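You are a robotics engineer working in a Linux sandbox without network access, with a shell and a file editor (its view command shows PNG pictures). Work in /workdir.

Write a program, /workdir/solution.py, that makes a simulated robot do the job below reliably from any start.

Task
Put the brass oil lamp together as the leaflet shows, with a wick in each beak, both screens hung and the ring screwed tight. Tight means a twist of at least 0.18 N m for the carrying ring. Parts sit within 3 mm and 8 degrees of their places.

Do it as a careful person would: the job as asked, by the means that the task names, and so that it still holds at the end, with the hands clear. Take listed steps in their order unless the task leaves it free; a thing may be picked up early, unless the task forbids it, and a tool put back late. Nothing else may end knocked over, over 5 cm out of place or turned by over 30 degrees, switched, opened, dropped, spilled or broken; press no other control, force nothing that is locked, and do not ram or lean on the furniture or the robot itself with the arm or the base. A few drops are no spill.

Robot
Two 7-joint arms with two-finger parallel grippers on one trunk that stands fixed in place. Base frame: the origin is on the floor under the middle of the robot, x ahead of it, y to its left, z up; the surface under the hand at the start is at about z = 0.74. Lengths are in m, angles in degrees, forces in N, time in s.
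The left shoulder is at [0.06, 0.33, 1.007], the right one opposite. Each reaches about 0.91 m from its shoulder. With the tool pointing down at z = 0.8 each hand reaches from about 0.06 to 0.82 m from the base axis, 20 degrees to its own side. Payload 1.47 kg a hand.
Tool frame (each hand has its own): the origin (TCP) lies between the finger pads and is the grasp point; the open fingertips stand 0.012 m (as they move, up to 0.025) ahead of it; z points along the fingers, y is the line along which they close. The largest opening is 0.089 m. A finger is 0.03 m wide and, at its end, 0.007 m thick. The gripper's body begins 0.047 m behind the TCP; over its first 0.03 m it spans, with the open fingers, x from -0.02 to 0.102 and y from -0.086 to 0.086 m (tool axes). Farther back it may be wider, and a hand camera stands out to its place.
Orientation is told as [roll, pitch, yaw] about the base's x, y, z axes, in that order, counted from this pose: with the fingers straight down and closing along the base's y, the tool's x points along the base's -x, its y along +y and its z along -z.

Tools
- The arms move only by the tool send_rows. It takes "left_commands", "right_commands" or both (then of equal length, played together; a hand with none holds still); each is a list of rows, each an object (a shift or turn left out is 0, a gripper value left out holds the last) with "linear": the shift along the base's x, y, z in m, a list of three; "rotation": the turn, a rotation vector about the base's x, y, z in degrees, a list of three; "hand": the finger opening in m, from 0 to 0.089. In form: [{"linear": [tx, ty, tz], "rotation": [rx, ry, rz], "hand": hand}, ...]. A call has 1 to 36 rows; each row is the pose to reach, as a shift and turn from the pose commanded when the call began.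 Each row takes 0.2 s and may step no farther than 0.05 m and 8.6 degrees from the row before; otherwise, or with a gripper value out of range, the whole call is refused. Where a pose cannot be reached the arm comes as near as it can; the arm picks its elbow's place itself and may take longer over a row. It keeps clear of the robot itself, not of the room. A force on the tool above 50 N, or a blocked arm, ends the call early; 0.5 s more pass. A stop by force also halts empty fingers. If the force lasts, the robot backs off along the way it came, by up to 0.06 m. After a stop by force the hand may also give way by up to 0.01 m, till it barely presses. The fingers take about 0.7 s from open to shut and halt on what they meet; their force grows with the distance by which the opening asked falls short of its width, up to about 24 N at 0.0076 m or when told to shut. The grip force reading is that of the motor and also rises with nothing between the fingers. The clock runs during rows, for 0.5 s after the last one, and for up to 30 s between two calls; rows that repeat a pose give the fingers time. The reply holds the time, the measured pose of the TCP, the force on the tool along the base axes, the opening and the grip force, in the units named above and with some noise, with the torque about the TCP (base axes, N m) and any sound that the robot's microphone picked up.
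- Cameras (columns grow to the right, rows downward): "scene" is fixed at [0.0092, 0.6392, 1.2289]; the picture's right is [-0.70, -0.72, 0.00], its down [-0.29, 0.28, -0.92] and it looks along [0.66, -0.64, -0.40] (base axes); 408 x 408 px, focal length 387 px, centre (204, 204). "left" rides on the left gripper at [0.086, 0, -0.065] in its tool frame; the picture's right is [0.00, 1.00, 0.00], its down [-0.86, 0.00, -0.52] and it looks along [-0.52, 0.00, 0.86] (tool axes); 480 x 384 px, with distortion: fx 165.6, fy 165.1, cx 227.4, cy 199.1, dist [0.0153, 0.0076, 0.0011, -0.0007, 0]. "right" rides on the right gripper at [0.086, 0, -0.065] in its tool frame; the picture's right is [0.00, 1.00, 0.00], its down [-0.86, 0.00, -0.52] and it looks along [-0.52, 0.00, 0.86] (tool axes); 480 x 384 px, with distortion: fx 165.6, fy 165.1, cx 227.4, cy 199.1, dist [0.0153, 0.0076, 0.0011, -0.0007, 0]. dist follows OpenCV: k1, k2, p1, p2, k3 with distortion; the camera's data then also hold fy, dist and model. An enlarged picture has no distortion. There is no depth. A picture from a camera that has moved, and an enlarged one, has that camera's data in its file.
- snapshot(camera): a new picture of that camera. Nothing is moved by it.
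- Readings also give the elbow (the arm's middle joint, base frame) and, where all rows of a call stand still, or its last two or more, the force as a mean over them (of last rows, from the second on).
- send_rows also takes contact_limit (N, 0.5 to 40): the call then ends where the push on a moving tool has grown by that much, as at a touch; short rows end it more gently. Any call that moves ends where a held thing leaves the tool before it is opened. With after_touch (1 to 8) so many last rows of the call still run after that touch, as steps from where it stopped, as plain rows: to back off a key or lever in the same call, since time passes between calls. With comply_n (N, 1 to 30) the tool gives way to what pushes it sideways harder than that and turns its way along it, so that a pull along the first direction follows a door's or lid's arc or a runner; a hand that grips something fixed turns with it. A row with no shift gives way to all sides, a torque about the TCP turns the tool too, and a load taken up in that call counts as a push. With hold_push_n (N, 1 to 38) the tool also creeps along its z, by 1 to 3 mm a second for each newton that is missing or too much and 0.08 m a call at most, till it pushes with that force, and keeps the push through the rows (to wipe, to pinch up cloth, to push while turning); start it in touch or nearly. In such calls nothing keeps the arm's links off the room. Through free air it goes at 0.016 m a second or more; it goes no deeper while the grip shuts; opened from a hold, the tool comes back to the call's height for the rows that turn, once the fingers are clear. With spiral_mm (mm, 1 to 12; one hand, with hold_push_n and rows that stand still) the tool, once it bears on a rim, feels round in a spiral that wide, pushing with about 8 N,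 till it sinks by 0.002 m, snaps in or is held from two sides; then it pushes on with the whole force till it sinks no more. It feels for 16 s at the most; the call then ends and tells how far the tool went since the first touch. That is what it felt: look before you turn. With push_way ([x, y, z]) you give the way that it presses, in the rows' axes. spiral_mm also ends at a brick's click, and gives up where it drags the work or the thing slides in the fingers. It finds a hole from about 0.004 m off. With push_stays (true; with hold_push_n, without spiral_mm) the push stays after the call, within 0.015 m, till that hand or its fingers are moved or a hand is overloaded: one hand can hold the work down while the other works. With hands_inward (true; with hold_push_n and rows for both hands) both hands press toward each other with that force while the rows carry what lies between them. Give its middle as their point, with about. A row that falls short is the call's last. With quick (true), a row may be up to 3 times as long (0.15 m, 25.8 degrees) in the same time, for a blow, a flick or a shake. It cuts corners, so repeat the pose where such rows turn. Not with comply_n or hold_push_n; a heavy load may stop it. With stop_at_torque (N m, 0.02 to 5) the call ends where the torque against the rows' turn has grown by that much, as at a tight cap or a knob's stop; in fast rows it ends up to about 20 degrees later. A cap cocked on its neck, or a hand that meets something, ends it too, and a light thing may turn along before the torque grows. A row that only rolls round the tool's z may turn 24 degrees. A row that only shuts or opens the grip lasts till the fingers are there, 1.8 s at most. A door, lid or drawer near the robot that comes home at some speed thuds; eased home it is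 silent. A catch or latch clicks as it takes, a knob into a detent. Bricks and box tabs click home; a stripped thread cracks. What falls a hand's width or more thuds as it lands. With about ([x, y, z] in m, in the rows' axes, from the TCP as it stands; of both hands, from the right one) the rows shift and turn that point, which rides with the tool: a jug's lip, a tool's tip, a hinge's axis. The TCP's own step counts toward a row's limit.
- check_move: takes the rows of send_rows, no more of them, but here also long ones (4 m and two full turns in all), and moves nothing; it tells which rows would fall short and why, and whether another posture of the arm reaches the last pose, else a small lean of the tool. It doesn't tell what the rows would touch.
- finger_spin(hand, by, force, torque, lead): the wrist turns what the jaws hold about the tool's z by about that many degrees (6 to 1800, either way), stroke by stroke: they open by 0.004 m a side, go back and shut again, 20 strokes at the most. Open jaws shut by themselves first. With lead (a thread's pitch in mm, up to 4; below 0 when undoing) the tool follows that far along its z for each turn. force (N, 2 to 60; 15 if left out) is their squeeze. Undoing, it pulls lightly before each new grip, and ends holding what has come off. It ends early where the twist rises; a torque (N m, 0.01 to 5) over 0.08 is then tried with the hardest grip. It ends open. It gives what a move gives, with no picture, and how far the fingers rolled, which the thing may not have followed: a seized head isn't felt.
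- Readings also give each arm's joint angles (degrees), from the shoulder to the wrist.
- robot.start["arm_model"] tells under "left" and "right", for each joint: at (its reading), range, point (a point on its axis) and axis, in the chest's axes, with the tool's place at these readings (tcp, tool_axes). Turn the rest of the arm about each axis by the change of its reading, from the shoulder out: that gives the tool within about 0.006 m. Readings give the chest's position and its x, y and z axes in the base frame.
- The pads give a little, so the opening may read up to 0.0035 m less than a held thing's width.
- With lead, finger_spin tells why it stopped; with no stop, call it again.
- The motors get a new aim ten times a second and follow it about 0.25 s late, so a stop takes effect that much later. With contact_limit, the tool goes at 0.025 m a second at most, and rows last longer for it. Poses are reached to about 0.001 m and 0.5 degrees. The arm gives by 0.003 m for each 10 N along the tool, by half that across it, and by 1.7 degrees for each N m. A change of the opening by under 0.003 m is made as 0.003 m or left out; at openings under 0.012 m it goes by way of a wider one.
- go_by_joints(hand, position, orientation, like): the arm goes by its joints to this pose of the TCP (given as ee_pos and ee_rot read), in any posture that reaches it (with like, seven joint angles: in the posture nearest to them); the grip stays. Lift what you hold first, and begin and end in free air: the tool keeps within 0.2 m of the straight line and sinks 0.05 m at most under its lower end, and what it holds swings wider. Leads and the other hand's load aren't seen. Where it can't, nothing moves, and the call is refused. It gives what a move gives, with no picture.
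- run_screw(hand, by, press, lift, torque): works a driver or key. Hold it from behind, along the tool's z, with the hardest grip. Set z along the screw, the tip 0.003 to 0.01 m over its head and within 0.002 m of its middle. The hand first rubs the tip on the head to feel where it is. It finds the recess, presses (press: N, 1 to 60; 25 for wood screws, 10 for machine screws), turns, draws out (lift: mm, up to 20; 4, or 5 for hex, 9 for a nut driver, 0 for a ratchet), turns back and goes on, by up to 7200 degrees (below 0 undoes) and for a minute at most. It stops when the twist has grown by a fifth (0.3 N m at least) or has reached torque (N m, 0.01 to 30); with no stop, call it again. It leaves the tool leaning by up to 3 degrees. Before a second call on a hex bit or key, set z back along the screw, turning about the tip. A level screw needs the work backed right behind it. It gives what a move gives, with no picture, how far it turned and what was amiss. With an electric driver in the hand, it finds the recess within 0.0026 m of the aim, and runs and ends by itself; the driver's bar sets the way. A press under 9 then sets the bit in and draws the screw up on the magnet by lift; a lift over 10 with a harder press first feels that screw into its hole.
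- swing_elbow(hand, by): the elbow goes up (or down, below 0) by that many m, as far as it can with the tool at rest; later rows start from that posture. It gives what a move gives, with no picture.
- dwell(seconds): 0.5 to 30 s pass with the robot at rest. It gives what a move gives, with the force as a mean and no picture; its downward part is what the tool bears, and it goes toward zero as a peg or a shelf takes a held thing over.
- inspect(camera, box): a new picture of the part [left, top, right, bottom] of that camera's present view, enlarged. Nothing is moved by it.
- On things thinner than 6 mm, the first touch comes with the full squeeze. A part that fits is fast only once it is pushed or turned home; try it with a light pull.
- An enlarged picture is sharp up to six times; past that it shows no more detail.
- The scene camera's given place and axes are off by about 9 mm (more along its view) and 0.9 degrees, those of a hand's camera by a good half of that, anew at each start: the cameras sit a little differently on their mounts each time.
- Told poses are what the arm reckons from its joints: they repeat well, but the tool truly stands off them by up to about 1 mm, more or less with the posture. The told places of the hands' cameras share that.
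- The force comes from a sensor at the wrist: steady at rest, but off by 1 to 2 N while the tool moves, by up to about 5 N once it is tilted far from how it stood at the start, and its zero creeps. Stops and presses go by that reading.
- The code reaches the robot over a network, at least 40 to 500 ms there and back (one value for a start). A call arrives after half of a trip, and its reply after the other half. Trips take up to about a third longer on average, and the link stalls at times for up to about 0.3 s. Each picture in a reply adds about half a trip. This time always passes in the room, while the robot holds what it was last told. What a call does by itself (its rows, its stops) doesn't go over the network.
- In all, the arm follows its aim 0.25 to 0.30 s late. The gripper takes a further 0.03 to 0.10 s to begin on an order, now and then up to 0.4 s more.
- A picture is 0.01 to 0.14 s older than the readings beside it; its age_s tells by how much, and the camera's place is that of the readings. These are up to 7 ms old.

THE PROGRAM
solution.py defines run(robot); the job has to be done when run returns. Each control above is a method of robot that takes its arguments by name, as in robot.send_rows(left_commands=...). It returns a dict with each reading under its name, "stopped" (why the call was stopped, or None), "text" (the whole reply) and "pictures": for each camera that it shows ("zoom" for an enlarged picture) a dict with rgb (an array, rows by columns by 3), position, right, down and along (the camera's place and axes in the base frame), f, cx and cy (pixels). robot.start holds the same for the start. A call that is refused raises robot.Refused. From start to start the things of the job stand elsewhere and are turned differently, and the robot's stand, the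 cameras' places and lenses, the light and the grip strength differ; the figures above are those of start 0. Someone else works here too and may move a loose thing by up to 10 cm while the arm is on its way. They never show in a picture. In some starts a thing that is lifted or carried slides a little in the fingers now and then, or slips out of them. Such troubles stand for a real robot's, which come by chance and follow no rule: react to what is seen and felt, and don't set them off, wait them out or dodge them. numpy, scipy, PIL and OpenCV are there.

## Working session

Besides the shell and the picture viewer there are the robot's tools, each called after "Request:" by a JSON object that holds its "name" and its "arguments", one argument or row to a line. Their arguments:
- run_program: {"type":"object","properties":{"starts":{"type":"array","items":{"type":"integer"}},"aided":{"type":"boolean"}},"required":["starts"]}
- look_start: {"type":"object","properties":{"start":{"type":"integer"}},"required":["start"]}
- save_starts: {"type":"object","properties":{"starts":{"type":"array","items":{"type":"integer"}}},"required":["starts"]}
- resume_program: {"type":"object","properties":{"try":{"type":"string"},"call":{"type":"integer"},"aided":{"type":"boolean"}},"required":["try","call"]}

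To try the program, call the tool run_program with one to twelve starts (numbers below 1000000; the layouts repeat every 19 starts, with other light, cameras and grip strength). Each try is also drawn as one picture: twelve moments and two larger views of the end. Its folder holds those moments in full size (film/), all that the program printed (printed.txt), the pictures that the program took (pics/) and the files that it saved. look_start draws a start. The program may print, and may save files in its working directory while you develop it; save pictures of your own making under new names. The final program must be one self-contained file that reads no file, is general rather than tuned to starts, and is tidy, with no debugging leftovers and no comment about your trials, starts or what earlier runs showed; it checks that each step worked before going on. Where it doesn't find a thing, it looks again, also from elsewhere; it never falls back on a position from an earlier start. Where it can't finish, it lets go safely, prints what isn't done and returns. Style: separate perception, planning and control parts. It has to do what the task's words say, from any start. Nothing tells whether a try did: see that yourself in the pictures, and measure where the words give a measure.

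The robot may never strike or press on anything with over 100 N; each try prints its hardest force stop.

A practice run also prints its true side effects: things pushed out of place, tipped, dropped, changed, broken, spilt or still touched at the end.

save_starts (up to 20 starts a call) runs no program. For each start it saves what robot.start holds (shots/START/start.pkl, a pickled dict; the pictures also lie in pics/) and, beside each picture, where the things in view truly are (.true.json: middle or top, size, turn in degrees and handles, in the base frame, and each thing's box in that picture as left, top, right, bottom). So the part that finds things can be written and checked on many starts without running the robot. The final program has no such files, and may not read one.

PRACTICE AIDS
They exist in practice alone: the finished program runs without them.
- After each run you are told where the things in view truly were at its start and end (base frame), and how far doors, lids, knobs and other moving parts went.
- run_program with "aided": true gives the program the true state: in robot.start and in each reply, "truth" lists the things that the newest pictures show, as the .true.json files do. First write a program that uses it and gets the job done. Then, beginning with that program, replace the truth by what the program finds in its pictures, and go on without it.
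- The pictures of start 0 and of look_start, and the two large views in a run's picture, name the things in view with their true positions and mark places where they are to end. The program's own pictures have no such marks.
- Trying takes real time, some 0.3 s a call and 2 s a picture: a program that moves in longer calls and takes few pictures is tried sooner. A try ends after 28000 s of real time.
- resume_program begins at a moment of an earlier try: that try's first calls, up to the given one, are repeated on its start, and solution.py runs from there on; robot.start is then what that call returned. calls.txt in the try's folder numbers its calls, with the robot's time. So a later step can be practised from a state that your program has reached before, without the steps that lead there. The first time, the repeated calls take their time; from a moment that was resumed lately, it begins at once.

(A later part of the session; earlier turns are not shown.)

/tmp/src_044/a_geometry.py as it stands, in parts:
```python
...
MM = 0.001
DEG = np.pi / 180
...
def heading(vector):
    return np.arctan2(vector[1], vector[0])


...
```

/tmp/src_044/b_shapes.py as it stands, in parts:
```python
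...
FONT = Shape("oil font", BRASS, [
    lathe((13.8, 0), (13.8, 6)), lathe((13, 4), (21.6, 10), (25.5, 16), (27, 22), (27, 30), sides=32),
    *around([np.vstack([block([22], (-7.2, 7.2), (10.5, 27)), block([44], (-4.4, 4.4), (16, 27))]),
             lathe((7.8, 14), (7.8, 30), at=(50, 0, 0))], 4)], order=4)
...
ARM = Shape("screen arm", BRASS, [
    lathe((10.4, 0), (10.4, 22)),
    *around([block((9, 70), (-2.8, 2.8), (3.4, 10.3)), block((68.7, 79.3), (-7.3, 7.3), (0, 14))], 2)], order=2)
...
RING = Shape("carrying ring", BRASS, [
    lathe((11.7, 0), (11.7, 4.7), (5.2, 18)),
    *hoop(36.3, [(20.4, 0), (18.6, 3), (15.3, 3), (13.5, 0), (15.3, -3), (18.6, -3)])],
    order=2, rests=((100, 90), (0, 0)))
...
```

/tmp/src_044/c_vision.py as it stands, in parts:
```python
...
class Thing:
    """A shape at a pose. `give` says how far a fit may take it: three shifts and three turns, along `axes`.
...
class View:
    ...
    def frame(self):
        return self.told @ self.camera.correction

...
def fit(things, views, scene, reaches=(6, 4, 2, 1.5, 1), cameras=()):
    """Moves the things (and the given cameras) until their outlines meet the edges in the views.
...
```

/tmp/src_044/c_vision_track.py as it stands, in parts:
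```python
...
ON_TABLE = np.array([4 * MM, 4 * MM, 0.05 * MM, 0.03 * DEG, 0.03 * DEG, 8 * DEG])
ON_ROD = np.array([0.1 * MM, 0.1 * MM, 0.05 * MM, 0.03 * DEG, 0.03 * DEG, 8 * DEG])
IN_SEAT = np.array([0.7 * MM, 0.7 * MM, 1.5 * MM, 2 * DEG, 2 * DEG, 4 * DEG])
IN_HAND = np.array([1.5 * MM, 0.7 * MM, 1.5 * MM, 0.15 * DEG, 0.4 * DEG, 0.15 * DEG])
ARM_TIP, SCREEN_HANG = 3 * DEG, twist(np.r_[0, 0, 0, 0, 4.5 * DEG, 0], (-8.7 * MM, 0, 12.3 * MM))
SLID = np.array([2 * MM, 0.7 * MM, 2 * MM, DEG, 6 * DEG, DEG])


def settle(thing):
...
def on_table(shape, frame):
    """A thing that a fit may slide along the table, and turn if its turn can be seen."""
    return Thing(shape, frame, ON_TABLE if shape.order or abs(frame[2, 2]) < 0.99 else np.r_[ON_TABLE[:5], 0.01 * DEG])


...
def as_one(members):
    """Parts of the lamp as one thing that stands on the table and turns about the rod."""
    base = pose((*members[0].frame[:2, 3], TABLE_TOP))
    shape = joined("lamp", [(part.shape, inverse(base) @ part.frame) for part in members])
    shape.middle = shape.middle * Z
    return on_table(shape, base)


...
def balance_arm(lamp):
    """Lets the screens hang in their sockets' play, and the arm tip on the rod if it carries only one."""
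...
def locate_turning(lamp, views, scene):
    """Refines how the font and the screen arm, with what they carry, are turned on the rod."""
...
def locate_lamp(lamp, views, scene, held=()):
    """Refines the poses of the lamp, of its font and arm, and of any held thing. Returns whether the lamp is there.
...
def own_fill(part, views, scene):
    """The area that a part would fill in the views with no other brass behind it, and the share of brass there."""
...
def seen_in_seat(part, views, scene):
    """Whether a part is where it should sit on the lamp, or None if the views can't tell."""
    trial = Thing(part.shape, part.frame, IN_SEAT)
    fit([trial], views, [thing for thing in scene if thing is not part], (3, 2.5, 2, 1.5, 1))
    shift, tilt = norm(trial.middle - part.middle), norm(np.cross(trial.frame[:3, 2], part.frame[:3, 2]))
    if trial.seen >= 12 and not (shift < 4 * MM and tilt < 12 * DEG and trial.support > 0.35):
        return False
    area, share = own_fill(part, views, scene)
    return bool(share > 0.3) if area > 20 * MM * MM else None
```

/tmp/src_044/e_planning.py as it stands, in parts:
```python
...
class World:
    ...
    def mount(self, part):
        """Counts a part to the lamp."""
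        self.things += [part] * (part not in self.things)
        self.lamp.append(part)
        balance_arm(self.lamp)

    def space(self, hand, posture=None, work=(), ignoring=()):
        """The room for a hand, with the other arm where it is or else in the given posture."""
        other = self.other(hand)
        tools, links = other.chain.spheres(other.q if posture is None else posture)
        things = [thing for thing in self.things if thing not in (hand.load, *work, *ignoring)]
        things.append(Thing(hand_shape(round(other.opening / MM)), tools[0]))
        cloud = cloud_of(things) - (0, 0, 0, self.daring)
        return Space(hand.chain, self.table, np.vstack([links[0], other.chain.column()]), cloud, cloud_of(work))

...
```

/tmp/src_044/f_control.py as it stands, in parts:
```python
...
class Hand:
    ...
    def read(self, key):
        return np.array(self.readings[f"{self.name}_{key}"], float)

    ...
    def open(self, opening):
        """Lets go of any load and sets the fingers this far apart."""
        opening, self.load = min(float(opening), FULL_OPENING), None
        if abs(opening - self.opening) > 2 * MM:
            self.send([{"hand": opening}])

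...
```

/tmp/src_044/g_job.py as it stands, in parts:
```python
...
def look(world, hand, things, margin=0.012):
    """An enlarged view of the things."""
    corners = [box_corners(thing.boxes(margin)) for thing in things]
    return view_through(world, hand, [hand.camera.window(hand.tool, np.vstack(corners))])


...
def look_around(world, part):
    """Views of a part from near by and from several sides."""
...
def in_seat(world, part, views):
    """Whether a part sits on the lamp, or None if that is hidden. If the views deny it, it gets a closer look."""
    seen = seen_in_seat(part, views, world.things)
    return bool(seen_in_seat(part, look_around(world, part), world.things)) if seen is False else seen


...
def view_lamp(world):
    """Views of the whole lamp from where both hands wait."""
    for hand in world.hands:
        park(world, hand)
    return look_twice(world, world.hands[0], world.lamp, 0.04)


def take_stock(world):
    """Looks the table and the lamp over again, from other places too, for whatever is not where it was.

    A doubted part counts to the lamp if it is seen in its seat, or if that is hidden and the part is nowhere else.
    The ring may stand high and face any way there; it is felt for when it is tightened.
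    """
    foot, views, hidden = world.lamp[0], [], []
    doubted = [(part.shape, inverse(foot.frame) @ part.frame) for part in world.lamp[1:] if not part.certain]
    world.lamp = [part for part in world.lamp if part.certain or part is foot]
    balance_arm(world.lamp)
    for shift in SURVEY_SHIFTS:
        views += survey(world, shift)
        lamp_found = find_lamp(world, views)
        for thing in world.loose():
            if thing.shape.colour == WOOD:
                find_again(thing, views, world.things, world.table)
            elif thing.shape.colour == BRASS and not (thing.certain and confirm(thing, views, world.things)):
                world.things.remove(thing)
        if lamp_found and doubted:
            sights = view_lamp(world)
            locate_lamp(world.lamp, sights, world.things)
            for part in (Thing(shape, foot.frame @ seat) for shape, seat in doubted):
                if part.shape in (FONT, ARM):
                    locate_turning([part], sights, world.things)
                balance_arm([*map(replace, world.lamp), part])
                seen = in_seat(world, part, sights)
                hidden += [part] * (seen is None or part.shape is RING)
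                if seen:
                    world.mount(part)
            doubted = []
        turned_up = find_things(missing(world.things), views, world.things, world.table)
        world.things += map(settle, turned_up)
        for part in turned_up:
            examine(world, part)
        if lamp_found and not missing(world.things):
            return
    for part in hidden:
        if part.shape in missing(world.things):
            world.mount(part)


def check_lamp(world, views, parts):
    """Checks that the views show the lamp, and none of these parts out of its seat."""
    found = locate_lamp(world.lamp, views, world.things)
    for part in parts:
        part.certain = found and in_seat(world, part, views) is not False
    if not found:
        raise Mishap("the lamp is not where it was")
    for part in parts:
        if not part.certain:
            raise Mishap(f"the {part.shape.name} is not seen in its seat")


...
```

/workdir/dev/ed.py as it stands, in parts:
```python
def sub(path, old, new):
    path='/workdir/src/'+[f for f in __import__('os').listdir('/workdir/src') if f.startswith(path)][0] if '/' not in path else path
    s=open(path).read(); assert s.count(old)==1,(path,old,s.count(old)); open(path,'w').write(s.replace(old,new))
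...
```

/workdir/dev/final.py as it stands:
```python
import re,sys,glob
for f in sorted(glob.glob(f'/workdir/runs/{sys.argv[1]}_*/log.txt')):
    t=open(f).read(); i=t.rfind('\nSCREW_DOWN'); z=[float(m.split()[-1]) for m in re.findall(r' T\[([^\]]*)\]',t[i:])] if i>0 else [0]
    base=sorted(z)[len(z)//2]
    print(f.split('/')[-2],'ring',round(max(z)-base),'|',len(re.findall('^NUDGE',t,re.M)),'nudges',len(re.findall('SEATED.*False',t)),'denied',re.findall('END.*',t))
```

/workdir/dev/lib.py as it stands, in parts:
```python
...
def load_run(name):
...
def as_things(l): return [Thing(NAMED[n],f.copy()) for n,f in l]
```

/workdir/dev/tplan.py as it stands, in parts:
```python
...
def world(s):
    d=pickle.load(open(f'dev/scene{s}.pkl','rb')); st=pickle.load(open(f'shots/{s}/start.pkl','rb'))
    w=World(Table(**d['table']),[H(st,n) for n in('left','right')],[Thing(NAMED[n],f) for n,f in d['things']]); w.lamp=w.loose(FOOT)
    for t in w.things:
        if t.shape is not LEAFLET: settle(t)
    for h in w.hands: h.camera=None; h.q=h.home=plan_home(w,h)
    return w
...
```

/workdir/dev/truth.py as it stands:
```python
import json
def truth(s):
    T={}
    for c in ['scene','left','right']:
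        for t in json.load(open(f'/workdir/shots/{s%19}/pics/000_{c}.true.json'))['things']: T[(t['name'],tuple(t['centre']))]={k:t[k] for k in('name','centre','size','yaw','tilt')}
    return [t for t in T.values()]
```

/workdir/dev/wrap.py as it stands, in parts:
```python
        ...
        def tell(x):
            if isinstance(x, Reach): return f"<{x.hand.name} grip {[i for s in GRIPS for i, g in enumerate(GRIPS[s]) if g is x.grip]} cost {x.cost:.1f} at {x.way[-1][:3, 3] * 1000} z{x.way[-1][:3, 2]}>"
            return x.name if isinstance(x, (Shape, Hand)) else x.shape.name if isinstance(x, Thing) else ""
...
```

```bash
cd /workdir; export OMP_NUM_THREADS=1 OPENBLAS_NUM_THREADS=1; sed -n 1,30p src/a_geometry.py; cat > /tmp/e1.py <<'E'
exec(open('/workdir/dev/ed.py').read())
T='/workdir/src/c_vision_track.py'; J='/workdir/src/g_job.py'; P='/workdir/src/e_planning.py'
sub(T,'''ON_ROD = np.array([0.1 * MM, 0.1 * MM, 0.05 * MM, 0.03 * DEG, 0.03 * DEG, 8 * DEG])
''','''AS_RECKONED = np.array([4 * MM, 4 * MM, 0.6 * MM, 0.03 * DEG, 0.03 * DEG, 8 * DEG])  # an arm misjudges heights a little
ON_ROD = np.r_[0.1 * MM, 0.1 * MM, AS_RECKONED[2:]]
''')
sub(T,'''    return on_table(shape, base)
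''','''    return Thing(shape, base, AS_RECKONED)
''')
sub(T,'''SLID = np.array([2 * MM, 0.7 * MM, 2 * MM, DEG, 6 * DEG, DEG])
''','''SLID = np.array([2 * MM, 0.7 * MM, 2 * MM, DEG, 6 * DEG, DEG])
SEATED, HIDDEN, ASKEW, ABSENT = "seated", "hidden", "askew", "absent"
''')
sub(T,'''    """Whether a part is where it should sit on the lamp, or None if the views can't tell."""''','''    """What the views show where a part should sit on the lamp. It is askew if brass is there but not its outline."""''')
sub(T,'''    if trial.seen >= 12 and not (shift < 4 * MM and tilt < 12 * DEG and trial.support > 0.35):
        return False
    area, share = own_fill(part, views, scene)
    return bool(share > 0.3) if area > 20 * MM * MM else None
''','''    area, share = own_fill(part, views, scene)
    shown = area > 20 * MM * MM
    if trial.seen >= 12 and not (shift < 4 * MM and tilt < 12 * DEG and trial.support > 0.35):
        return ASKEW if shown and share > 0.6 else ABSENT
    return HIDDEN if not shown else SEATED if share > 0.3 else ABSENT
''')
sub(J,'''    """Whether a part sits on the lamp, or None if that is hidden. If the views deny it, it gets a closer look."""
    seen = seen_in_seat(part, views, world.things)
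    return bool(seen_in_seat(part, look_around(world, part), world.things)) if seen is False else seen
''','''    """What is seen of a part of the lamp in its seat. If the views deny it, it gets a closer look."""
    seen = seen_in_seat(part, views, world.things)
    if seen in (SEATED, HIDDEN):
        return seen
    views = look_around(world, part)
    locate_lamp(world.lamp, views, world.things)
    closely = seen_in_seat(part, views, world.things)
    return seen if closely == HIDDEN else closely
''')
sub(J,'''def take_stock(world):
    """Looks the table and the lamp over again, from other places too, for whatever is not where it was.

    A doubted part counts to the lamp if it is seen in its seat, or if that is hidden and the part is nowhere else.
    The ring may stand high and face any way there; it is felt for when it is tightened.
    """
    foot, views, hidden = world.lamp[0], [], []
''','''def try_seats(world, parts):
    """Counts those parts to the lamp that are seen in their seats. Returns the others that may yet be there.

    The ring may stand high and face any way there; it is felt for when it is tightened.
    """
    for part in parts:
        world.mount(part)
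    views, unsure = view_lamp(world), []
    locate_lamp(world.lamp, views, world.things)
    for part in parts:
        if (seen := in_seat(world, part, views)) != SEATED:
            world.strike_off(part)
            unsure += [part] * (seen != ABSENT or part.shape is RING)
    return unsure


def take_stock(world):
    """Looks the table and the lamp over again, from other places too, for whatever is not where it was.

    A doubted part counts to the lamp if it is seen in its seat, or if it may be there and is nowhere else.
    """
    foot, views, unsure = world.lamp[0], [], []
''')
sub(J,'''            sights = view_lamp(world)
            locate_lamp(world.lamp, sights, world.things)
            for part in (Thing(shape, foot.frame @ seat) for shape, seat in doubted):
                if part.shape in (FONT, ARM):
                    locate_turning([part], sights, world.things)
                balance_arm([*map(replace, world.lamp), part])
                seen = in_seat(world, part, sights)
                hidden += [part] * (seen is None or part.shape is RING)
                if seen:
                    world.mount(part)
            doubted = []
''','''            unsure, doubted = try_seats(world, [Thing(shape, foot.frame @ seat) for shape, seat in doubted]), []
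''')
sub(J,'''    for part in hidden:
''','''    for part in unsure:
''')
sub(J,'''in_seat(world, part, views) is not False''','''in_seat(world, part, views) in (SEATED, HIDDEN)''')
sub(P,'''    def space(self, hand, posture=None, work=(), ignoring=()):''','''    def strike_off(self, part):
        """Forgets a part that was counted to the lamp."""
        self.things.remove(part)
        self.lamp.remove(part)
        balance_arm(self.lamp)

    def space(self, hand, posture=None, work=(), ignoring=()):''')
E
python /tmp/e1.py; grep -n "seen_in_seat\|in_seat\|as_one" src/*.py; cat dev/tseat.py
```

```text
"""Puts the brass oil lamp together in the order of its leaflet.

Perception fits the outlines of the parts' shapes to enlarged pictures from the hands' cameras.
Planning picks grips, handovers and free ways from a model of the arms and of all that has been seen.
Control moves the hands and feels for contact. The job strings these together, checks every step,
and after a mishap looks the table over again and goes on from what it finds.

Lengths are in metres and angles in radians unless a name says otherwise; poses are 4x4 matrices.
"""
import itertools
from collections import Counter
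from contextlib import suppress
from dataclasses import dataclass, field, replace
from functools import cache, cached_property

import cv2
import numpy as np
from scipy.linalg import block_diag
from scipy.optimize import linear_sum_assignment
from scipy.sparse.csgraph import shortest_path
from scipy.spatial import ConvexHull, cKDTree
from scipy.spatial.transform import Rotation

# ======================================================================================
# Geometry
# ======================================================================================

MM = 0.001
DEG = np.pi / 180
X, Y, Z = np.eye(3)
src/c_vision_track.py:65:def as_one(members):
src/c_vision_track.py:102:            best, others = replace(as_one(rigid), give=ON_ROD), [thing for thing in scene if thing not in rigid]
src/c_vision_track.py:121:    body = as_one(rigid)
src/c_vision_track.py:166:def seen_in_seat(part, views, scene):
src/g_job.py:87:def in_seat(world, part, views):
src/g_job.py:89:    seen = seen_in_seat(part, views, world.things)
src/g_job.py:94:    closely = seen_in_seat(part, views, world.things)
src/g_job.py:132:    body = as_one(world.lamp)
src/g_job.py:158:        if (seen := in_seat(world, part, views)) != SEATED:
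src/g_job.py:198:        part.certain = found and in_seat(world, part, views) in (SEATED, HIDDEN)
# tseat.py RUNS : how seat checks score on parts that are there (+) and on empty seats (-)
exec(open('/workdir/dev/lib.py').read())
def own_share(part,V,sc):
    a,s=own_fill(part,V,sc); return s,a/MM/MM
def old(part, views, scene):
    t = Thing(part.shape, part.frame, IN_SEAT); fit([t], views, [x for x in scene if x is not part], (3, 2.5, 2, 1.5, 1)); return t
rows=[]
for run in sys.argv[1:]:
    d,view,cams=load_run(run); L=[r for r in d['log'] if r['kind']=='locate']
    lamp=[i for i,r in enumerate(L) if r['part'] in r['lamp']]
    def views_of(r):
        V=[view(n) for n in r['views']]
        for v,f in zip(V,r['corr']): v.told=f; v.camera.correction=np.eye(4)
        return V
    for k,i in enumerate(lamp):
        r=L[i]; sc=as_things(r['after']); part=sc[r['part']]; V=views_of(r)
        def add(kind,part,V,sc):
            t=old(part,V,sc); s,a=own_share(part,V,sc); rows.append((kind,part.shape.name,run,V[0].n,round(s,2),round(a),round(t.support,2),t.seen,seen_in_seat(part,V,sc)))
        tr=[t for v in V for t in v.truth or [] if 'centre' in t and KIND.get(t['name']) is part.shape and norm(np.array(t['centre'])-part.middle)<.009]
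        add('+' if tr else '?',part,V,sc)
        if tr:
            for j,kind in ((lamp[k-1] if k else None,'-prev'),(i-1,'-held')):
                if j is None or j<0 or (kind=='-held' and j in lamp): continue
                q=L[j]; sq=as_things(q['after'])
                if any(t.shape is part.shape and norm(t.middle-part.middle)<.012 for t in sq): continue
                foot0,foot1=sq[q['lamp'][0]],sc[r['lamp'][0]]
                add(kind,Thing(part.shape,pose((foot0.frame-foot1.frame)[:3,3])@part.frame),views_of(q),sq)
pickle.dump(rows,open(f'/tmp/seat_{os.getpid()}.pkl','wb'))
```

```bash
cd /workdir; export OMP_NUM_THREADS=1 OPENBLAS_NUM_THREADS=1; sed -i "s/re.findall('SEATED.\*False',t)/re.findall('SEATED.*(?:False|askew|absent)',t)/" dev/final.py; cat > /tmp/a4.py <<'E'
exec(open('/workdir/dev/lib.py').read())
d,view,cams=load_run('045_start254')
def tell(part,V,th):
    t=Thing(part.shape,part.frame,IN_SEAT); fit([t],V,[x for x in th if x is not part],(3,2.5,2,1.5,1))
    print(seen_in_seat(part,V,th),(t.middle-part.middle)*1000,round(t.support,2),t.seen,own_fill(part,V,th), 'foot',lamp[0].middle*1000,[round(np.degrees(heading(x.frame[:2,0])),1) for x in lamp if x.shape in(FONT,ARM)])
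r=d['log'][77]
for ns in ((374,375),(380,382,384,386),(413,414),(416,418,420,422)):
  for start in ('before','after'):
    th=as_things(r['after']); lamp=[th[i] for i in r['lamp']]
    if start=='before':
        for t,b in zip(lamp,r['before']): t.frame=b.copy()
    V=[view(n) for n in ns]; print(ns,start,end=' '); locate_lamp(lamp,V,th); tell(lamp[-1],V,th)
E
python /tmp/a4.py
```

```text
(374, 375) before seated [-2.02  0.45  2.02] 0.99 113 (np.float64(0.0012518724358124736), np.float64(0.9744773390504153)) foot [500.92   8.04 844.5 ] [np.float64(31.4), np.float64(-58.2)]
(374, 375) after seated [-2.3   0.19  2.02] 0.99 113 (np.float64(0.0012363971740721146), np.float64(0.9668716306896364)) foot [500.97   8.16 844.5 ] [np.float64(31.1), np.float64(-58.5)]
(380, 382, 384, 386) before seated [-0.21  0.71 -0.52] 0.77 239 (np.float64(0.0018263820904857858), np.float64(0.905349856998371)) foot [499.14   7.45 844.5 ] [np.float64(32.7), np.float64(-57.2)]
(380, 382, 384, 386) after seated [-0.24  0.67 -0.5 ] 0.77 239 (np.float64(0.0018199473215368958), np.float64(0.9043488077435434)) foot [499.13   7.46 844.5 ] [np.float64(32.7), np.float64(-57.2)]
(413, 414) before seated [ 0.96 -0.2   0.78] 0.71 50 (np.float64(0.0017494026619762379), np.float64(0.8029199815223036)) foot [499.72   6.36 844.5 ] [np.float64(32.8), np.float64(-56.1)]
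(413, 414) after seated [ 0.96 -0.2   0.82] 0.71 50 (np.float64(0.0017460738884027829), np.float64(0.8051085316679736)) foot [499.68   6.43 844.5 ] [np.float64(32.7), np.float64(-56.1)]
(416, 418, 420, 422) before seated [-0.39  0.67 -0.64] 0.78 235 (np.float64(0.0018223333583237433), np.float64(0.897905608875386)) foot [499.73   7.89 844.5 ] [np.float64(32.7), np.float64(-57.1)]
(416, 418, 420, 422) after seated [-0.4   0.64 -0.59] 0.78 235 (np.float64(0.0018267969001797277), np.float64(0.8971511515979078)) foot [499.71   7.91 844.5 ] [np.float64(32.7), np.float64(-57.1)]
```

```bash
cd /workdir; sed -n 1,200p src/e_planning.py
```

```text
# ======================================================================================
# Planning: grips, seats and the ways to them
# ======================================================================================


@dataclass(eq=False)
class Grip:
    """The tool's pose in a part's frame, the width between the pads and the middle of their contact."""
    tool: np.ndarray
    width: float
    contact: np.ndarray
    cost: float = 0.0


def grips(width, contact, leans, depth, shift=0, axes=np.eye(4), cost=0.0):
    """Grips that close along y of `axes`, with the camera on either side (sizes in mm, leans in degrees).

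    The tool points down and leans over to the +x side. The fingertips reach `depth` past the contact,
    and the pads' middle lies `shift` beside it, towards their upper edge.
    """
    contact, pad = MM * np.array(contact, float), pose((shift * MM, 0, depth * MM - fingertip(width * MM)))
    tools = [pose(contact) @ axes @ spin(Y, lean * DEG) @ TOOL_DOWN @ pad for lean in leans]
    return [Grip(tool @ spin(Z, flip), width * MM, contact, cost) for tool in tools for flip in (0, np.pi)]


def about_z(degrees):
    return spin(Z, degrees * DEG)


GRIPS = {
    FOOT: grips(7, (0, 0, 68), (45, 60), 12),
    BALUSTER: grips(24, (0, 0, 37), (37, 42), 8) + grips(33, (0, 0, 12), (70, 85, 100), 7, 5, cost=0.5)
    + grips(33, (0, 0, 12), (130, 180), 7, cost=0.5),
    DISH: grips(22, (0, 0, 19.5), (37, 42), 6, 7),
    BEAD: grips(26.4, (0, 0, 10), (35, 40), 5, 9) + grips(26.4, (0, 0, 10), (75, 90), 8, 6, cost=0.5),
    FONT: grips(53, (0, 0, 26), (0,), 4, axes=about_z(45)) + grips(53, (0, 0, 26), (30,), 5, 3, about_z(45), 0.3)
    + grips(53, (0, 0, 26), (180,), 2.5, axes=about_z(45), cost=0.5),
    WICK: grips(11.8, (0, 0, 20), (0,), 5.5) + grips(11.8, (0, 0, 22), (25,), 4.8, cost=0.3)
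    + grips(11.8, (0, 0, 23.5), (45,), 3.2, -12.8, cost=0.5) + grips(11.8, (0, 0, 20), (98,), 4.5, 10.5, cost=0.3)
    + grips(11.8, (0, 0, 23.5), (30, 65), 3.2, -12.8, cost=0.7)
    + grips(11.8, (0, 0, 23), (98, 115), 3.5, 12.5, cost=0.7),
    COVER: grips(21, (0, 0, 25), (0,), 9) + grips(21, (0, 0, 25), (25, 45), 5.5, 7, cost=0.3)
    + grips(54, (0, 0, 1.5), (120, 150, 180), 6, cost=0.5),
    ARM: grips(20.8, (0, 0, 14), (0,), 10) + grips(20.8, (0, 0, 15), (-25, 25), 6, cost=0.3)
    + [grip for turn in range(30, 180, 30) for grip in grips(20.8, (0, 0, 17), (0,), 5, axes=about_z(turn), cost=0.3)]
    + [grip for side in (1, -1) for roll, width in ((0, 5.6), (90, 6.9))
       for grip in grips(width, (side * 48, 0, 7), (0, 180), 4, axes=spin(X, roll * DEG), cost=0.5)],
    SCREEN: grips(48, (-1, 0, 1.6), (20, 30, 67, 80, 90), 8) + grips(48, (-1, 0, 8), (20, 30), 6, cost=0.3)
    + grips(48, (-1, 0, 1.6), (50,), 8, cost=0.35) + grips(48, (-1, 0, 8), (50,), 6, cost=0.5)
    + grips(48, (-1, 0, 1.6), (50, 67, 80, 90), 5, cost=0.4) + grips(48, (-1, 0, 1.6), (20, 35, 50), 6, -9, cost=0.4)
    + [grip for roll in (33, -33)
       for grip in grips(53.5, (-1, 0, 1.3), (50, 67, 85, 100), 6, 0, spin(X, roll * DEG), 0.7)]
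    + [grip for roll in (70, -70)
       for grip in grips(64.2, (-1, 0, 0), (60, 75, 105, 120), 6, 0, spin(X, roll * DEG), 1.1)]
    + grips(8.6, (-14, 0, 8), (-90,), 8, cost=0.3) + grips(8.6, (-14, 0, 8), (-110, -70), 4, cost=0.5)
    + [grip for way in (-90, -60, -30, 0, 30, 60, 90)
       for grip in grips(1.9, (-1, 10 * np.sin(way * DEG), -23), (180 - way,), 6, axes=about_z(90), cost=0.7)],
    RING: grips(6, (0, 0, 53), (0,), 11) + grips(40.8, (0, 0, 36.3), (100,), 4.5, -9, about_z(90))
    + grips(40.8, (0, 0, 36.3), (80, 90, 115), 2.5, -9, about_z(90), 0.4),
}
STACK = {BALUSTER: 40 * MM, DISH: 78 * MM, BEAD: 98 * MM, FONT: 118 * MM,  # where on the rod the parts begin
         COVER: 148 * MM, ARM: 174 * MM, RING: 196 * MM}
SPARES = ((16 * MM, 0.0), (8 * MM, 0.4))  # how much wider than a part the fingers open, and the cost of that
GOOD_ENOUGH, PASSING, NO_WAY = 1.2, 4.0, 100.0  # costs: of a plan that needs no rival, of a handover, of no plan


@dataclass(eq=False)
class Seat:
    """Where a part is to go, on a host or else on the table, and how deep it goes in there."""
    host: Thing | None
    local: np.ndarray
    depth: float

    @property
    def frame(self):
        return self.host.frame @ self.local if self.host else self.local

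    @property
    def entry(self):
        """How far over the seat a hand comes and goes: clear of it with the part, and clear of the part without."""
        return max(self.depth + 0.025, 0.065)

    def frames(self, shape):
        """All the poses in which a part of this shape fills the seat; on the table it may face any way."""
        frames = self.frame @ symmetries(shape)
        if self.host or (self.frame[2, 2] > 0.99 and not shape.order):
            return frames
        turns = [twist(np.r_[0, 0, 0, 0, 0, yaw], carry(self.frame, shape.middle)) for yaw in np.arange(12) * 30 * DEG]
        return np.concatenate([turn @ frames for turn in turns])


@dataclass(eq=False)
class Reach:
    """A hand's way into a piece of work: tool poses from the entry to the work, and the posture at the entry."""
    cost: float
    hand: object
    target: object
    grip: Grip
    opening: float
    way: np.ndarray
    posture: np.ndarray


def cheapest(options):
    return min((option for option in options if option), key=lambda option: option.cost, default=None)


def symmetries(shape):
    count = shape.order or 24
    return np.array([spin(Z, 2 * np.pi * i / count) for i in range(count)])


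def backed(tools, directions, distances):
    """For each tool pose, the poses at these distances from it along its direction."""
    ways = np.repeat(tools[:, None], len(distances), axis=1)
    ways[..., :3, 3] += np.broadcast_to(directions, (len(tools), 3))[:, None] * np.array(distances)[:, None]
    return ways


def tightness(gaps, roomy=0.012):
    """The cost of passing things so closely."""
    return np.where(gaps > 1.5 * MM, 1.5 * (1 - np.minimum(gaps / roomy, 1)) ** 2, np.inf)


def way_gap(space, ways, boxes):
    """The least gap of the hand along each way, on which it doesn't turn. The work, at its end, is looked at first."""
    gaps, corners = np.full(len(ways), AMPLE), list(np.swapaxes(ways, 0, 1))
    between = [np.linspace(a, b, int(norm((b - a)[:, :3, 3]).max(initial=0) / 0.018) + 2)[1:-1]
               for a, b in zip(corners, corners[1:])]
    for tools in itertools.chain(corners[::-1], *between):
        open_ways = np.flatnonzero(gaps > 0)
        gaps[open_ways] = np.minimum(gaps[open_ways], space.hand_gap(tools[open_ways], boxes))
    return gaps


def best_postures(space, ways):
    """For each way, the best posture at its entry and the cost of following it from there (inf if it can't)."""
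    postures, costs = np.zeros((len(ways), 7)), np.full(len(ways), np.inf)
    if len(ways) == 0:
        return postures, costs
    chain = space.chain
    entries, index = chain.postures(ways[:, 0])
    q, slack, gap = entries, np.full(len(index), np.inf), np.full(len(index), AMPLE)
    for step in range(ways.shape[1]):
        if len(q) == 0:
            return postures, costs
        q, arrived = chain.track(q, ways[index, step], rounds=6)
        slack, gap = np.minimum(slack, chain.slack(q)), np.minimum(gap, space.arm_gap(q))
        keep = arrived & (slack > 0) & (gap > 3 * MM)
        entries, index, q, slack, gap = entries[keep], index[keep], q[keep], slack[keep], gap[keep]
    strain = 1.5 * (1 - np.minimum(slack / (25 * DEG), 1)) ** 2 + tightness(gap, AMPLE)
    strain += abs(entries[:, [2, 4, 6]]) @ (0.1, 0.15, 0.03)
    for k in np.argsort(-strain):
        postures[index[k]], costs[index[k]] = entries[k], strain[k]
    return postures, costs


def best_reach(hand, space, target, grip, ways, extras=0.0):
    """The best of the ways to take or leave a part with a grip, or None."""
    near = norm(ways[..., :3, 3] - 0.25 * ways[..., :3, 2] - hand.chain.shoulder).max(axis=1) < 0.75
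    near &= space.floor_gap(ways[:, -1], hand_boxes(grip.width)) > MM
    ways, extras = ways[near], np.broadcast_to(extras, len(ways))[near]
    options = np.array([tightness(way_gap(space, ways, hand_boxes(grip.width + spare))) + cost
                        for spare, cost in SPARES])
    costs = grip.cost + extras + options.min(axis=0)
    usable = np.flatnonzero(np.isfinite(costs))
    postures, strains = best_postures(space, ways[usable])
    if not np.isfinite(strains).any():
        return None
    best = np.argmin(costs[usable] + strains)
    k = usable[best]
    opening = grip.width + SPARES[np.argmin(options[:, k])][0]
    return Reach(costs[k] + strains[best], hand, target, grip, opening, ways[k], postures[best])


def plan_pick(hand, space, part, grip):
    """The best way to take a part off the table with a grip: straight down, or along the tool."""
    tools = part.frame @ symmetries(part.shape) @ grip.tool
    tools = tools[tools[:, 2, 2] < -0.3]
    leaning = tools[tools[:, 2, 2] > -0.97]
    distances = (0.085, 0.05, 0.02, 0)
    ways = np.concatenate([backed(tools, Z, distances), backed(leaning, unit(0.4 * Z - leaning[:, :3, 2]), distances)])
    return best_reach(hand, space, part, grip, ways, 0.3 * (np.arange(len(ways)) >= len(tools)))


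def plan_place(hand, space, shape, seat, grip):
    """The best way to lower a part into its seat with a grip."""
    tools = seat.frames(shape) @ grip.tool
    upright = tools[:, 2, 2] < (-0.99 if shape is RING and seat.host else 0.15)
    heights = np.r_[seat.entry, np.linspace(seat.depth, 0, int(seat.depth / 0.05) + 2)]
    return best_reach(hand, space, seat, grip, backed(tools[upright], Z, heights + release_height(shape, seat)))


def release_height(shape, seat):
    """How far over its seat a part is let go: with the font on the rod, the rod's tip would meet the palm."""
    return 2 * MM if shape is FONT and seat.host else 0.0
```

```bash
cd /workdir; sed -n 285,562p src/e_planning.py; cat dev/tplan.py
```

```text
def plan_fetch(world, parts, seats):
    """Shares the seats out among the parts. Returns the easiest pick and its seat, or None.

    The hand that picks a part can seat it, or else pass it to the other hand.
    """
    shape = parts[0].shape

    @cache
    def room(hand, part):
        return world.free_space(hand, [part]) if part else world.free_space(hand, world.lamp, parts)

    @cache
    def pick(hand, part, grip):
        reach = plan_pick(hand, room(hand, part), part, grip)
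        return reach and replace(reach, cost=reach.cost + PASSING * max(world.attempts[hand, grip] - 1, 0))

    @cache
    def place(hand, seat, grip):
        return plan_place(hand, room(hand, None), shape, seat, grip)

    @cache
    def gets_to(reach):
        return passable(world, reach)

    def route(part, seat):
        picks, best, least = [], None, NO_WAY
        for grip in sorted(GRIPS[shape], key=lambda grip: grip.cost):
            if least < GOOD_ENOUGH + 2 * grip.cost:
                break
            for option in filter(None, (pick(hand, part, grip) for hand in world.hands)):
                picks.append(option)
                onward = option.cost < least and place(option.hand, seat, grip)
                if onward and option.cost + onward.cost < least and gets_to(option):
                    best, least = option, option.cost + onward.cost
        for option in sorted(picks, key=lambda option: option.cost)[:8]:
            if option.cost + PASSING < least and gets_to(option):
                onward = [place(world.other(option.hand), seat, grip) for grip in GRIPS[shape]]
                if plan_meeting(world, option.hand, part, option.grip, onward):
                    return option.cost + PASSING, option
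        return least, best

    routes = [[route(part, seat) for seat in seats] for part in parts]
    costs = np.array([[cost for cost, _ in row] for row in routes])
    i, j = min(zip(*linear_sum_assignment(costs)), key=lambda pair: costs[pair])
    return (routes[i][j][1], seats[j]) if costs[i, j] < NO_WAY else None


def mating_grips(shape, held, onward):
    """How the other hand can take a held part, clear of the first one: (cost, place, way in the part's frame)."""
    holding = Thing(hand_shape(round(held.width / MM)), held.tool).cloud
    parting = np.vstack([Thing(hand_shape(round((held.width + SPARES[1][0]) / MM)), held.tool @ pose(-back * Z)).cloud
                         for back in (0, 0.015, 0.04)])
    options = []
    for place in filter(None, onward):
        tools = symmetries(shape) @ place.grip.tool
        ways = backed(tools, -tools[:, :3, 2], (0.085, 0.04, 0.015, 0))
        open_hand = hand_boxes(place.grip.width + SPARES[0][0])
        gaps = box_gap(ways.reshape(-1, 4, 4), open_hand, holding).reshape(len(ways), -1).min(axis=1)
        gaps = np.minimum(gaps, box_gap(tools, hand_boxes(place.grip.width), np.vstack([holding, parting])))
        if gaps.max() > 2.5 * MM:
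            options.append((place.cost + tightness(gaps.max()), place, ways[np.argmax(gaps)]))
    return sorted(options, key=lambda option: option[0])


def can_meet(world, giving, taking, offered):
    """Whether the taking hand gets to a part that the giving one holds out."""
    taker = taking.hand
    room = replace(world, things=[*world.things, offered]).space(taker, giving.posture, ignoring=[giving.target])
    arrived = taker.chain.track(taking.posture, taking.way[-1:], rounds=8)[0]
    return (room.arm_gap(np.vstack([taking.posture, arrived])).min() > 0.01
            and plan_travel(room, taker.home, taking.posture, hand_boxes(taking.opening)) is not None)


def plan_meeting(world, giver, part, held, onward):
    """Where one hand passes a part to the other, for one of the onward places: the ways of both, or None."""
    taker, table, random = world.other(giver), world.table, np.random.default_rng(0)
    spaces = {hand: world.free_space(hand, ignoring=[part]) for hand in world.hands}
    region = (table.front + 0.06, -0.25, table.top + 0.1), (0.62, 0.25, table.top + 0.32)
    giving = backed(held.tool[None], -held.tool[:3, 2], (0, 0.04, 0.085))[0]
    for _, place, taking in mating_grips(part.shape, held, onward)[:3]:
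        frames = np.tile(np.eye(4), (6000, 1, 1))
        frames[:, :3, :3] = Rotation.random(len(frames), random).as_matrix()
        frames[:, :3, 3] = random.uniform(*region, (len(frames), 3))
        sides = ((giver, giving, held, SPARES[1][0]), (taker, taking, place.grip, SPARES[0][0]))
        for hand, way, _, _ in sides:
            ahead = frames[:, :3, :3] @ way[0, :3, 2]
            frames = frames[(ahead[:, 2] < 0.1) & (ahead[:, 0] > -0.3) & (ahead[:, 1] * hand.side < 0.1)]
        frames = frames[:250]
        costs, postures = 3 * (frames[:, 2, 3] - table.top), []
        for hand, way, grip, spare in sides:
            space, ways, boxes = spaces[hand], frames[:, None] @ way, hand_boxes(grip.width + spare)
            gaps = np.minimum(way_gap(space, ways[:, [0, -1]], boxes), space.floor_gap(ways[:, -1], boxes))
            entries, strains = best_postures(space, ways)
            costs = costs + strains + 2 * tightness(gaps - 0.015)
            postures.append(entries)
        for k in np.argsort(costs)[:min(np.isfinite(costs).sum(), 10)]:
            meeting = [Reach(costs[k], hand, part, grip, grip.width + spare, frames[k] @ way, entries[k])
                       for (hand, way, grip, spare), entries in zip(sides, postures)]
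            if can_meet(world, *meeting, Thing(part.shape, frames[k])):
                return meeting
    return None


def distances_to(things, spots):
    """How far each spot on the table is from each thing, seen from above."""
    return np.array([cKDTree(thing.cloud[:, :2]).query(spots[:, :2])[0] for thing in things])


def choose_site(world):
    """Where to build the lamp: in good reach of both hands and away from the parts that go on late.

    Returns the foot's place and the parts that have to be set aside before it can slide there.
    """
    foot, table = world.lamp[0], world.table
    spots = level_grid(np.arange(max(table.front + 0.08, 0.36), 0.64, 0.01), np.arange(-0.16, 0.17, 0.01))
    spots = np.vstack([foot.frame[:3, 3], spots.reshape(-1, 3)])
    things = world.loose()
    paths = np.linspace(spots[0], spots, 20)
    passing = distances_to(things, paths.reshape(-1, 3)).reshape(len(things), *paths.shape[:2])
    distances, blocking = passing[:, -1], passing.min(axis=1) < np.minimum(passing[:, 0] - 0.5 * MM, 0.071)
    costs = 0.7 * (np.arange(len(spots)) > 0) + 3 * abs(spots[:, 1])
    for hand in world.hands:
        costs += (np.maximum(norm((spots - hand.chain.shoulder)[:, :2]) - 0.54, 0) / 0.05) ** 2
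    for thing, distance, blocks in zip(things, distances, blocking):
        late = thing.shape in (WICK, COVER, ARM, SCREEN, RING)
        crowding = (1.5 if late else 0.3) * np.maximum(1 - (distance - 0.07) / (0.08 if late else 0.04), 0) ** 2
        moving = np.inf if thing.shape not in GRIPS else 1.5 if thing.frame[2, 2] > 0.99 else 3.0
        costs += np.where(blocks, moving, crowding)
    best = np.argmin(costs)
    return spots[best], [thing for thing, blocks in zip(things, blocking) if blocks[best]]


def spare_seats(world, part, frames, shared=False):
    """Free spots on the table for a part that lies as in these poses, near it and well away from the lamp's site.

    They are in good reach of one hand, or of both if `shared`.
    """
    table, shape = world.table, part.shape
    xs, ys = np.arange(table.front, table.back, 0.03), np.arange(table.right, table.left, 0.03)
    spots = level_grid(xs, ys).reshape(-1, 3)
    room = distances_to([thing for thing in world.things if thing is not part], spots).min(axis=0) - shape.radius
    reach = (np.max if shared else np.min)([norm(spots - hand.chain.shoulder) for hand in world.hands], axis=0)
    away = norm((spots - part.middle)[:, :2])
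    costs = away + (away < 0.04) + 4 * np.maximum(0.06 - room, 0) + (4 if shared else 2) * np.maximum(reach - 0.55, 0)
    aside = cKDTree(np.linspace(world.lamp[0].frame[:3, 3], world.site, 20)).query(spots)[0] - shape.radius
    costs += 10 * (~table.holds(spots, shape.radius + 0.04) | (room < 0.025) | (aside < 0.085))
    costs += 10 * (norm(spots - world.site) < shape.radius + 0.15)
    seats = []
    for _ in range(2):
        spot = spots[np.argmin(costs)]
        costs += 5 * (norm(spots - spot) < 0.15)
        seats += [Seat(None, pose(spot - underside(shape, frame)) @ frame, 0.05) for frame in frames]
    return seats


def natural_rests(shape):
    """How a part is best left on the table: upright, or a screen face up on its hook, sloping or about to sink so."""
    return [spin(Y, -67 * DEG), spin(Y, -87 * DEG)] if shape is SCREEN else [np.eye(4)]


def plan_aside(world, part):
    """The pick and the spare seat for moving a loose part out of the way, or None."""
    return plan_fetch(world, [part], spare_seats(world, part, [part.frame, natural_rests(part.shape)[0]]))


def neighbours(world, parts):
    """The loose parts that lie close to these, the closest first."""
    points, others = cloud_of(parts), [thing for thing in world.loose() if thing.shape in GRIPS and thing not in parts]
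    gaps = {thing: distances_to([thing], points).min() for thing in others}
    return sorted((thing for thing in gaps if gaps[thing] < 0.05), key=gaps.get)


def plan_clearing(world, parts, seats):
    """A move that frees one of the parts for the seats: that of a close neighbour, or of the part itself. Else None."""

    def fetchable(candidates, gone):
        left = [thing for thing in world.things if thing not in gone]
        return plan_fetch(replace(world, things=left), candidates, seats)

    crowding = neighbours(world, parts)
    for count, thing in enumerate(crowding, 1):
        if fetchable(parts, crowding[:count]) and (plan := plan_aside(world, thing)):
            return plan
    for part in parts:
        for seat in spare_seats(world, part, [*natural_rests(part.shape), part.frame], shared=True):
            if (plan := plan_fetch(world, [part], [seat])) and fetchable([Thing(part.shape, seat.frame)], [part]):
                return plan
    return None


def push_ways(world, part, length):
    """The ways in which a part can slide this far along the table, also along its neighbour, and their costs."""
    things, points = [thing for thing in world.things if thing is not part], part.cloud[:, :3]
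    obstacles = cloud_of(things)[:, :3]
    tree = cKDTree(obstacles[obstacles[:, 2] > points[:, 2].min() + 2 * MM])
    neighbour = things[np.argmin(distances_to(things, points).min(axis=1))]
    for way in carry(spin(Z, heading(neighbour.frame[:2, 0])), np.c_[circle(1, 12), np.zeros(12)]):
        end = part.middle + length * way
        touching = [np.mean(tree.query(points + share * length * way, distance_upper_bound=2.5 * MM)[0] < np.inf)
                    for share in (0, 0.12, 0.3, 0.6, 1)]
        if max(touching) < 1.3 * touching[0] + 0.015 and world.table.holds(end, part.shape.radius):
            room = distances_to(things, points + length * way).min()
            crowding = 2 * (room < 3 * MM) + 30 * max(0.05 - room, 0) + 30 * max(0.2 - norm((end - world.site)[:2]), 0)
            crowding += PASSING / 2 * np.sum(~world.table.holds(end, part.shape.radius + np.array([0.01, 0.025, 0.04])))
            yield way, crowding + PASSING * world.attempts[tuple(way.round(1))]


@cache
def pushers(band_mm):
    """Poses of shut fingers that push along x from the origin with their lowest band, and half that band's width."""
    points, tools, halves = hand_shape(0).cloud[:, :3], [], []
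    for yaw, lean in itertools.product(range(0, 360, 30), (0, 25, 45)):
        for roll in range(0, 360 if lean else 1, 90):
            tool = about_z(yaw) @ spin(Y, lean * DEG) @ TOOL_DOWN @ about_z(roll)
            tips, body = carry(tool, points[points[:, 2] > -0.03]), carry(tool, points[points[:, 2] < -0.045])
            tips = tips[tips[:, 2] < tips[:, 2].min() + band_mm * MM]
            low, high = tips.min(axis=0), tips.max(axis=0)
            if body[:, 2].min() > low[2] + 0.015:
                tools.append(pose(-np.array([high[0], (low[1] + high[1]) / 2, low[2]])) @ tool)
                halves.append((high[1] - low[1]) / 2)
    return np.array(tools), np.array(halves)


def plan_nudge(world, part, length=0.045):
    """How shut fingers can push a part into more room, or None. The push is short, in case a stand goes along."""
    table, boxes, points = world.table, hand_boxes(0.0), part.cloud[:, :3]
    top = points[:, 2].max() - table.top
    heights = [2 * MM] + [height for height in (12 * MM, min(top - 7 * MM, 0.03)) if 11 * MM < height < top - 6 * MM]
    steps = [(0, 0.085), (0, 0.03), (0, 0), (0.03, 0), (length + 0.006, 0), (length - 0.004, 0.085)]
    ways, costs = [], []
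    for way, cost in push_ways(world, part, length):
        behind = part.middle + way * (np.min((points - part.middle) @ way) - 0.006)
        start = pose((*behind[:2], table.top)) @ spin(Z, heading(way))
        for height, side in itertools.product(heights, (0, -1, 1, -2, 2)):
            tools, halves = pushers(max(round((part.middle[2] - table.top - height) / MM), 4))
            tools = backed(tools, Y * np.sign(side) * (halves[:, None] + (5 * abs(side) - 8) * MM), [1])[:, 0]
            ways.append(np.stack([start @ pose((along, 0, height + up)) @ tools for along, up in steps], axis=1))
            lean, narrowness = 1 + tools[:, 2, 2], np.maximum(0.016 - halves, 0)
            costs.append(cost + 40 * height + 0.5 * side ** 2 + 2 * lean + 70 * narrowness)
    if not ways:
        return None
    ways, costs = np.concatenate(ways), np.concatenate(costs)
    for batch in np.array_split(np.argsort(costs), len(costs) // 400 + 1):
        options, paths = [], ways[batch]
        for hand in world.hands:
            space = world.free_space(hand, ignoring=[part])
            gaps = np.minimum(way_gap(space, paths, boxes), 3 * box_gap(paths[:, 2], boxes, part.cloud))
            totals = costs[batch] + tightness(gaps)
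            usable = np.argsort(totals)[:min(np.isfinite(totals).sum(), 60)]
            options.append(cheapest(Reach(totals[k] + strain, hand, part, None, 0.0, paths[k], posture)
                                    for k, posture, strain in zip(usable, *best_postures(space, paths[usable]))
                                    if np.isfinite(strain)))
        if best := cheapest(option for option in options if option and passable(world, option)):
            return best
    return None


def plan_shift(world):
    """The best way to take the foot low by its rod, slide it to the site and leave it there, or None.

    The fingers should push the rod ahead of a pad: if they draw it by friction, it creeps out of them.
    """
    foot, picks = world.lamp[0], []
    shift = (world.site - foot.frame[:3, 3]) * (1, 1, 0)
    for hand, grip in itertools.product(world.hands, GRIPS[FOOT]):
        tools = foot.frame @ symmetries(FOOT) @ grip.tool
        taking = backed(tools, unit(0.4 * Z - tools[:, :3, 2]), (0.085, 0))
        sliding = [pose(share * shift) @ taking[:, 1:] for share in (0.25, 0.5, 0.75, 1)]
        ways = np.concatenate([taking, *sliding, pose(shift) @ taking[:, :1]], axis=1)
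        rod = tightness(3 * box_gap(taking[0], hand_boxes(grip.width + SPARES[0][0]), foot.cloud).min())
        drag = 2 * abs(np.cross(tools[:, :3, 1], unit(shift))[:, 2])
        picks.append(best_reach(hand, world.free_space(hand, ignoring=[foot]), foot, grip, ways, rod + drag))
    return cheapest(pick for pick in picks if pick and passable(world, pick))


def seated_tool(hand, seat):
exec(open('/workdir/dev/lib.py').read())
class H:
    def __init__(s,st,n):
        s.name=n; s.side=1 if n=='left' else -1; s.chain=Chain(st['arm_model'][n],pose(st['chest position'])); s.opening=.089; s.load=None
        s.home=s.q=s.chain.postures([tool_pose([.3,s.side*.36,1.12],[0,0,180])])[0][0]
def world(s):
    d=pickle.load(open(f'dev/scene{s}.pkl','rb')); st=pickle.load(open(f'shots/{s}/start.pkl','rb'))
    w=World(Table(**d['table']),[H(st,n) for n in('left','right')],[Thing(NAMED[n],f) for n,f in d['things']]); w.lamp=w.loose(FOOT)
    for t in w.things:
        if t.shape is not LEAFLET: settle(t)
    for h in w.hands: h.camera=None; h.q=h.home=plan_home(w,h)
    return w
def do(w,p,seat):
    part=p.target; shape=part.shape; h=p.hand; h.load=part; q=plan_place(h,w.free_space(h,w.lamp),shape,seat,p.grip); out=f'{h.name[0]}{GRIPS[shape].index(p.grip)}/{p.cost:.1f}'
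    if not q or q.cost>PASSING:
        o=w.other(h); sp=w.free_space(o,w.lamp,[part]); on=[plan_place(o,sp,shape,seat,g) for g in GRIPS[shape]]
        m=plan_meeting(w,h,part,p.grip,on)
        if m: q=[x for x in on if x and x.grip is m[1].grip][0]; out+=f'>{GRIPS[shape].index(q.grip)}/{m[0].cost:.1f}'
    h.load=None
    if not q: return out+'/NOPLACE'
    if seat.host: part.frame=seat.frame; w.lamp.append(part)
    else: part.frame=q.way[-1]@inverse(q.grip.tool); settle(part)
    return out+f'/{q.cost:.1f}'
def sim(s,w=None):
    w=w or world(s); t0=time.time(); w.site,aside=choose_site(w); out=f'{s} site {w.site[:2]} aside {[a.shape.name for a in aside]}'
    for h in w.hands: h.q=h.home=plan_home(w,h)
    for a in aside: p=plan_aside(w,a); out+=' '+(do(w,*p) if p else 'NONE')
    if norm(w.site-w.lamp[0].frame[:3,3])>.002:
        p=plan_shift(w); out+=f' shift {p and (p.hand.name[0],round(float(p.cost),1))}'; w.lamp[0].frame=pose(w.site)
    out+=' |'
    for _ in range(18):
        shape=next_shape(w)
        if not shape: break
        parts=w.loose(shape); seats=free_seats(w,shape); p=plan_fetch(w,parts,seats); tag=shape.name.split()[-1][:3]
        if not p: p=plan_clearing(w,parts,seats); tag+=f'!CLEAR({p and p[0].target.shape.name})'
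        if not p: parts[0].frame=seats[0].frame; w.lamp.append(parts[0]); out+=f' {tag}:NONE'
        else: out+=f' {tag}:'+do(w,*p)
    print(out,f't={time.time()-t0:.0f}',flush=True)
if __name__=='__main__':
    for s in map(int,sys.argv[1:]): sim(s)
```

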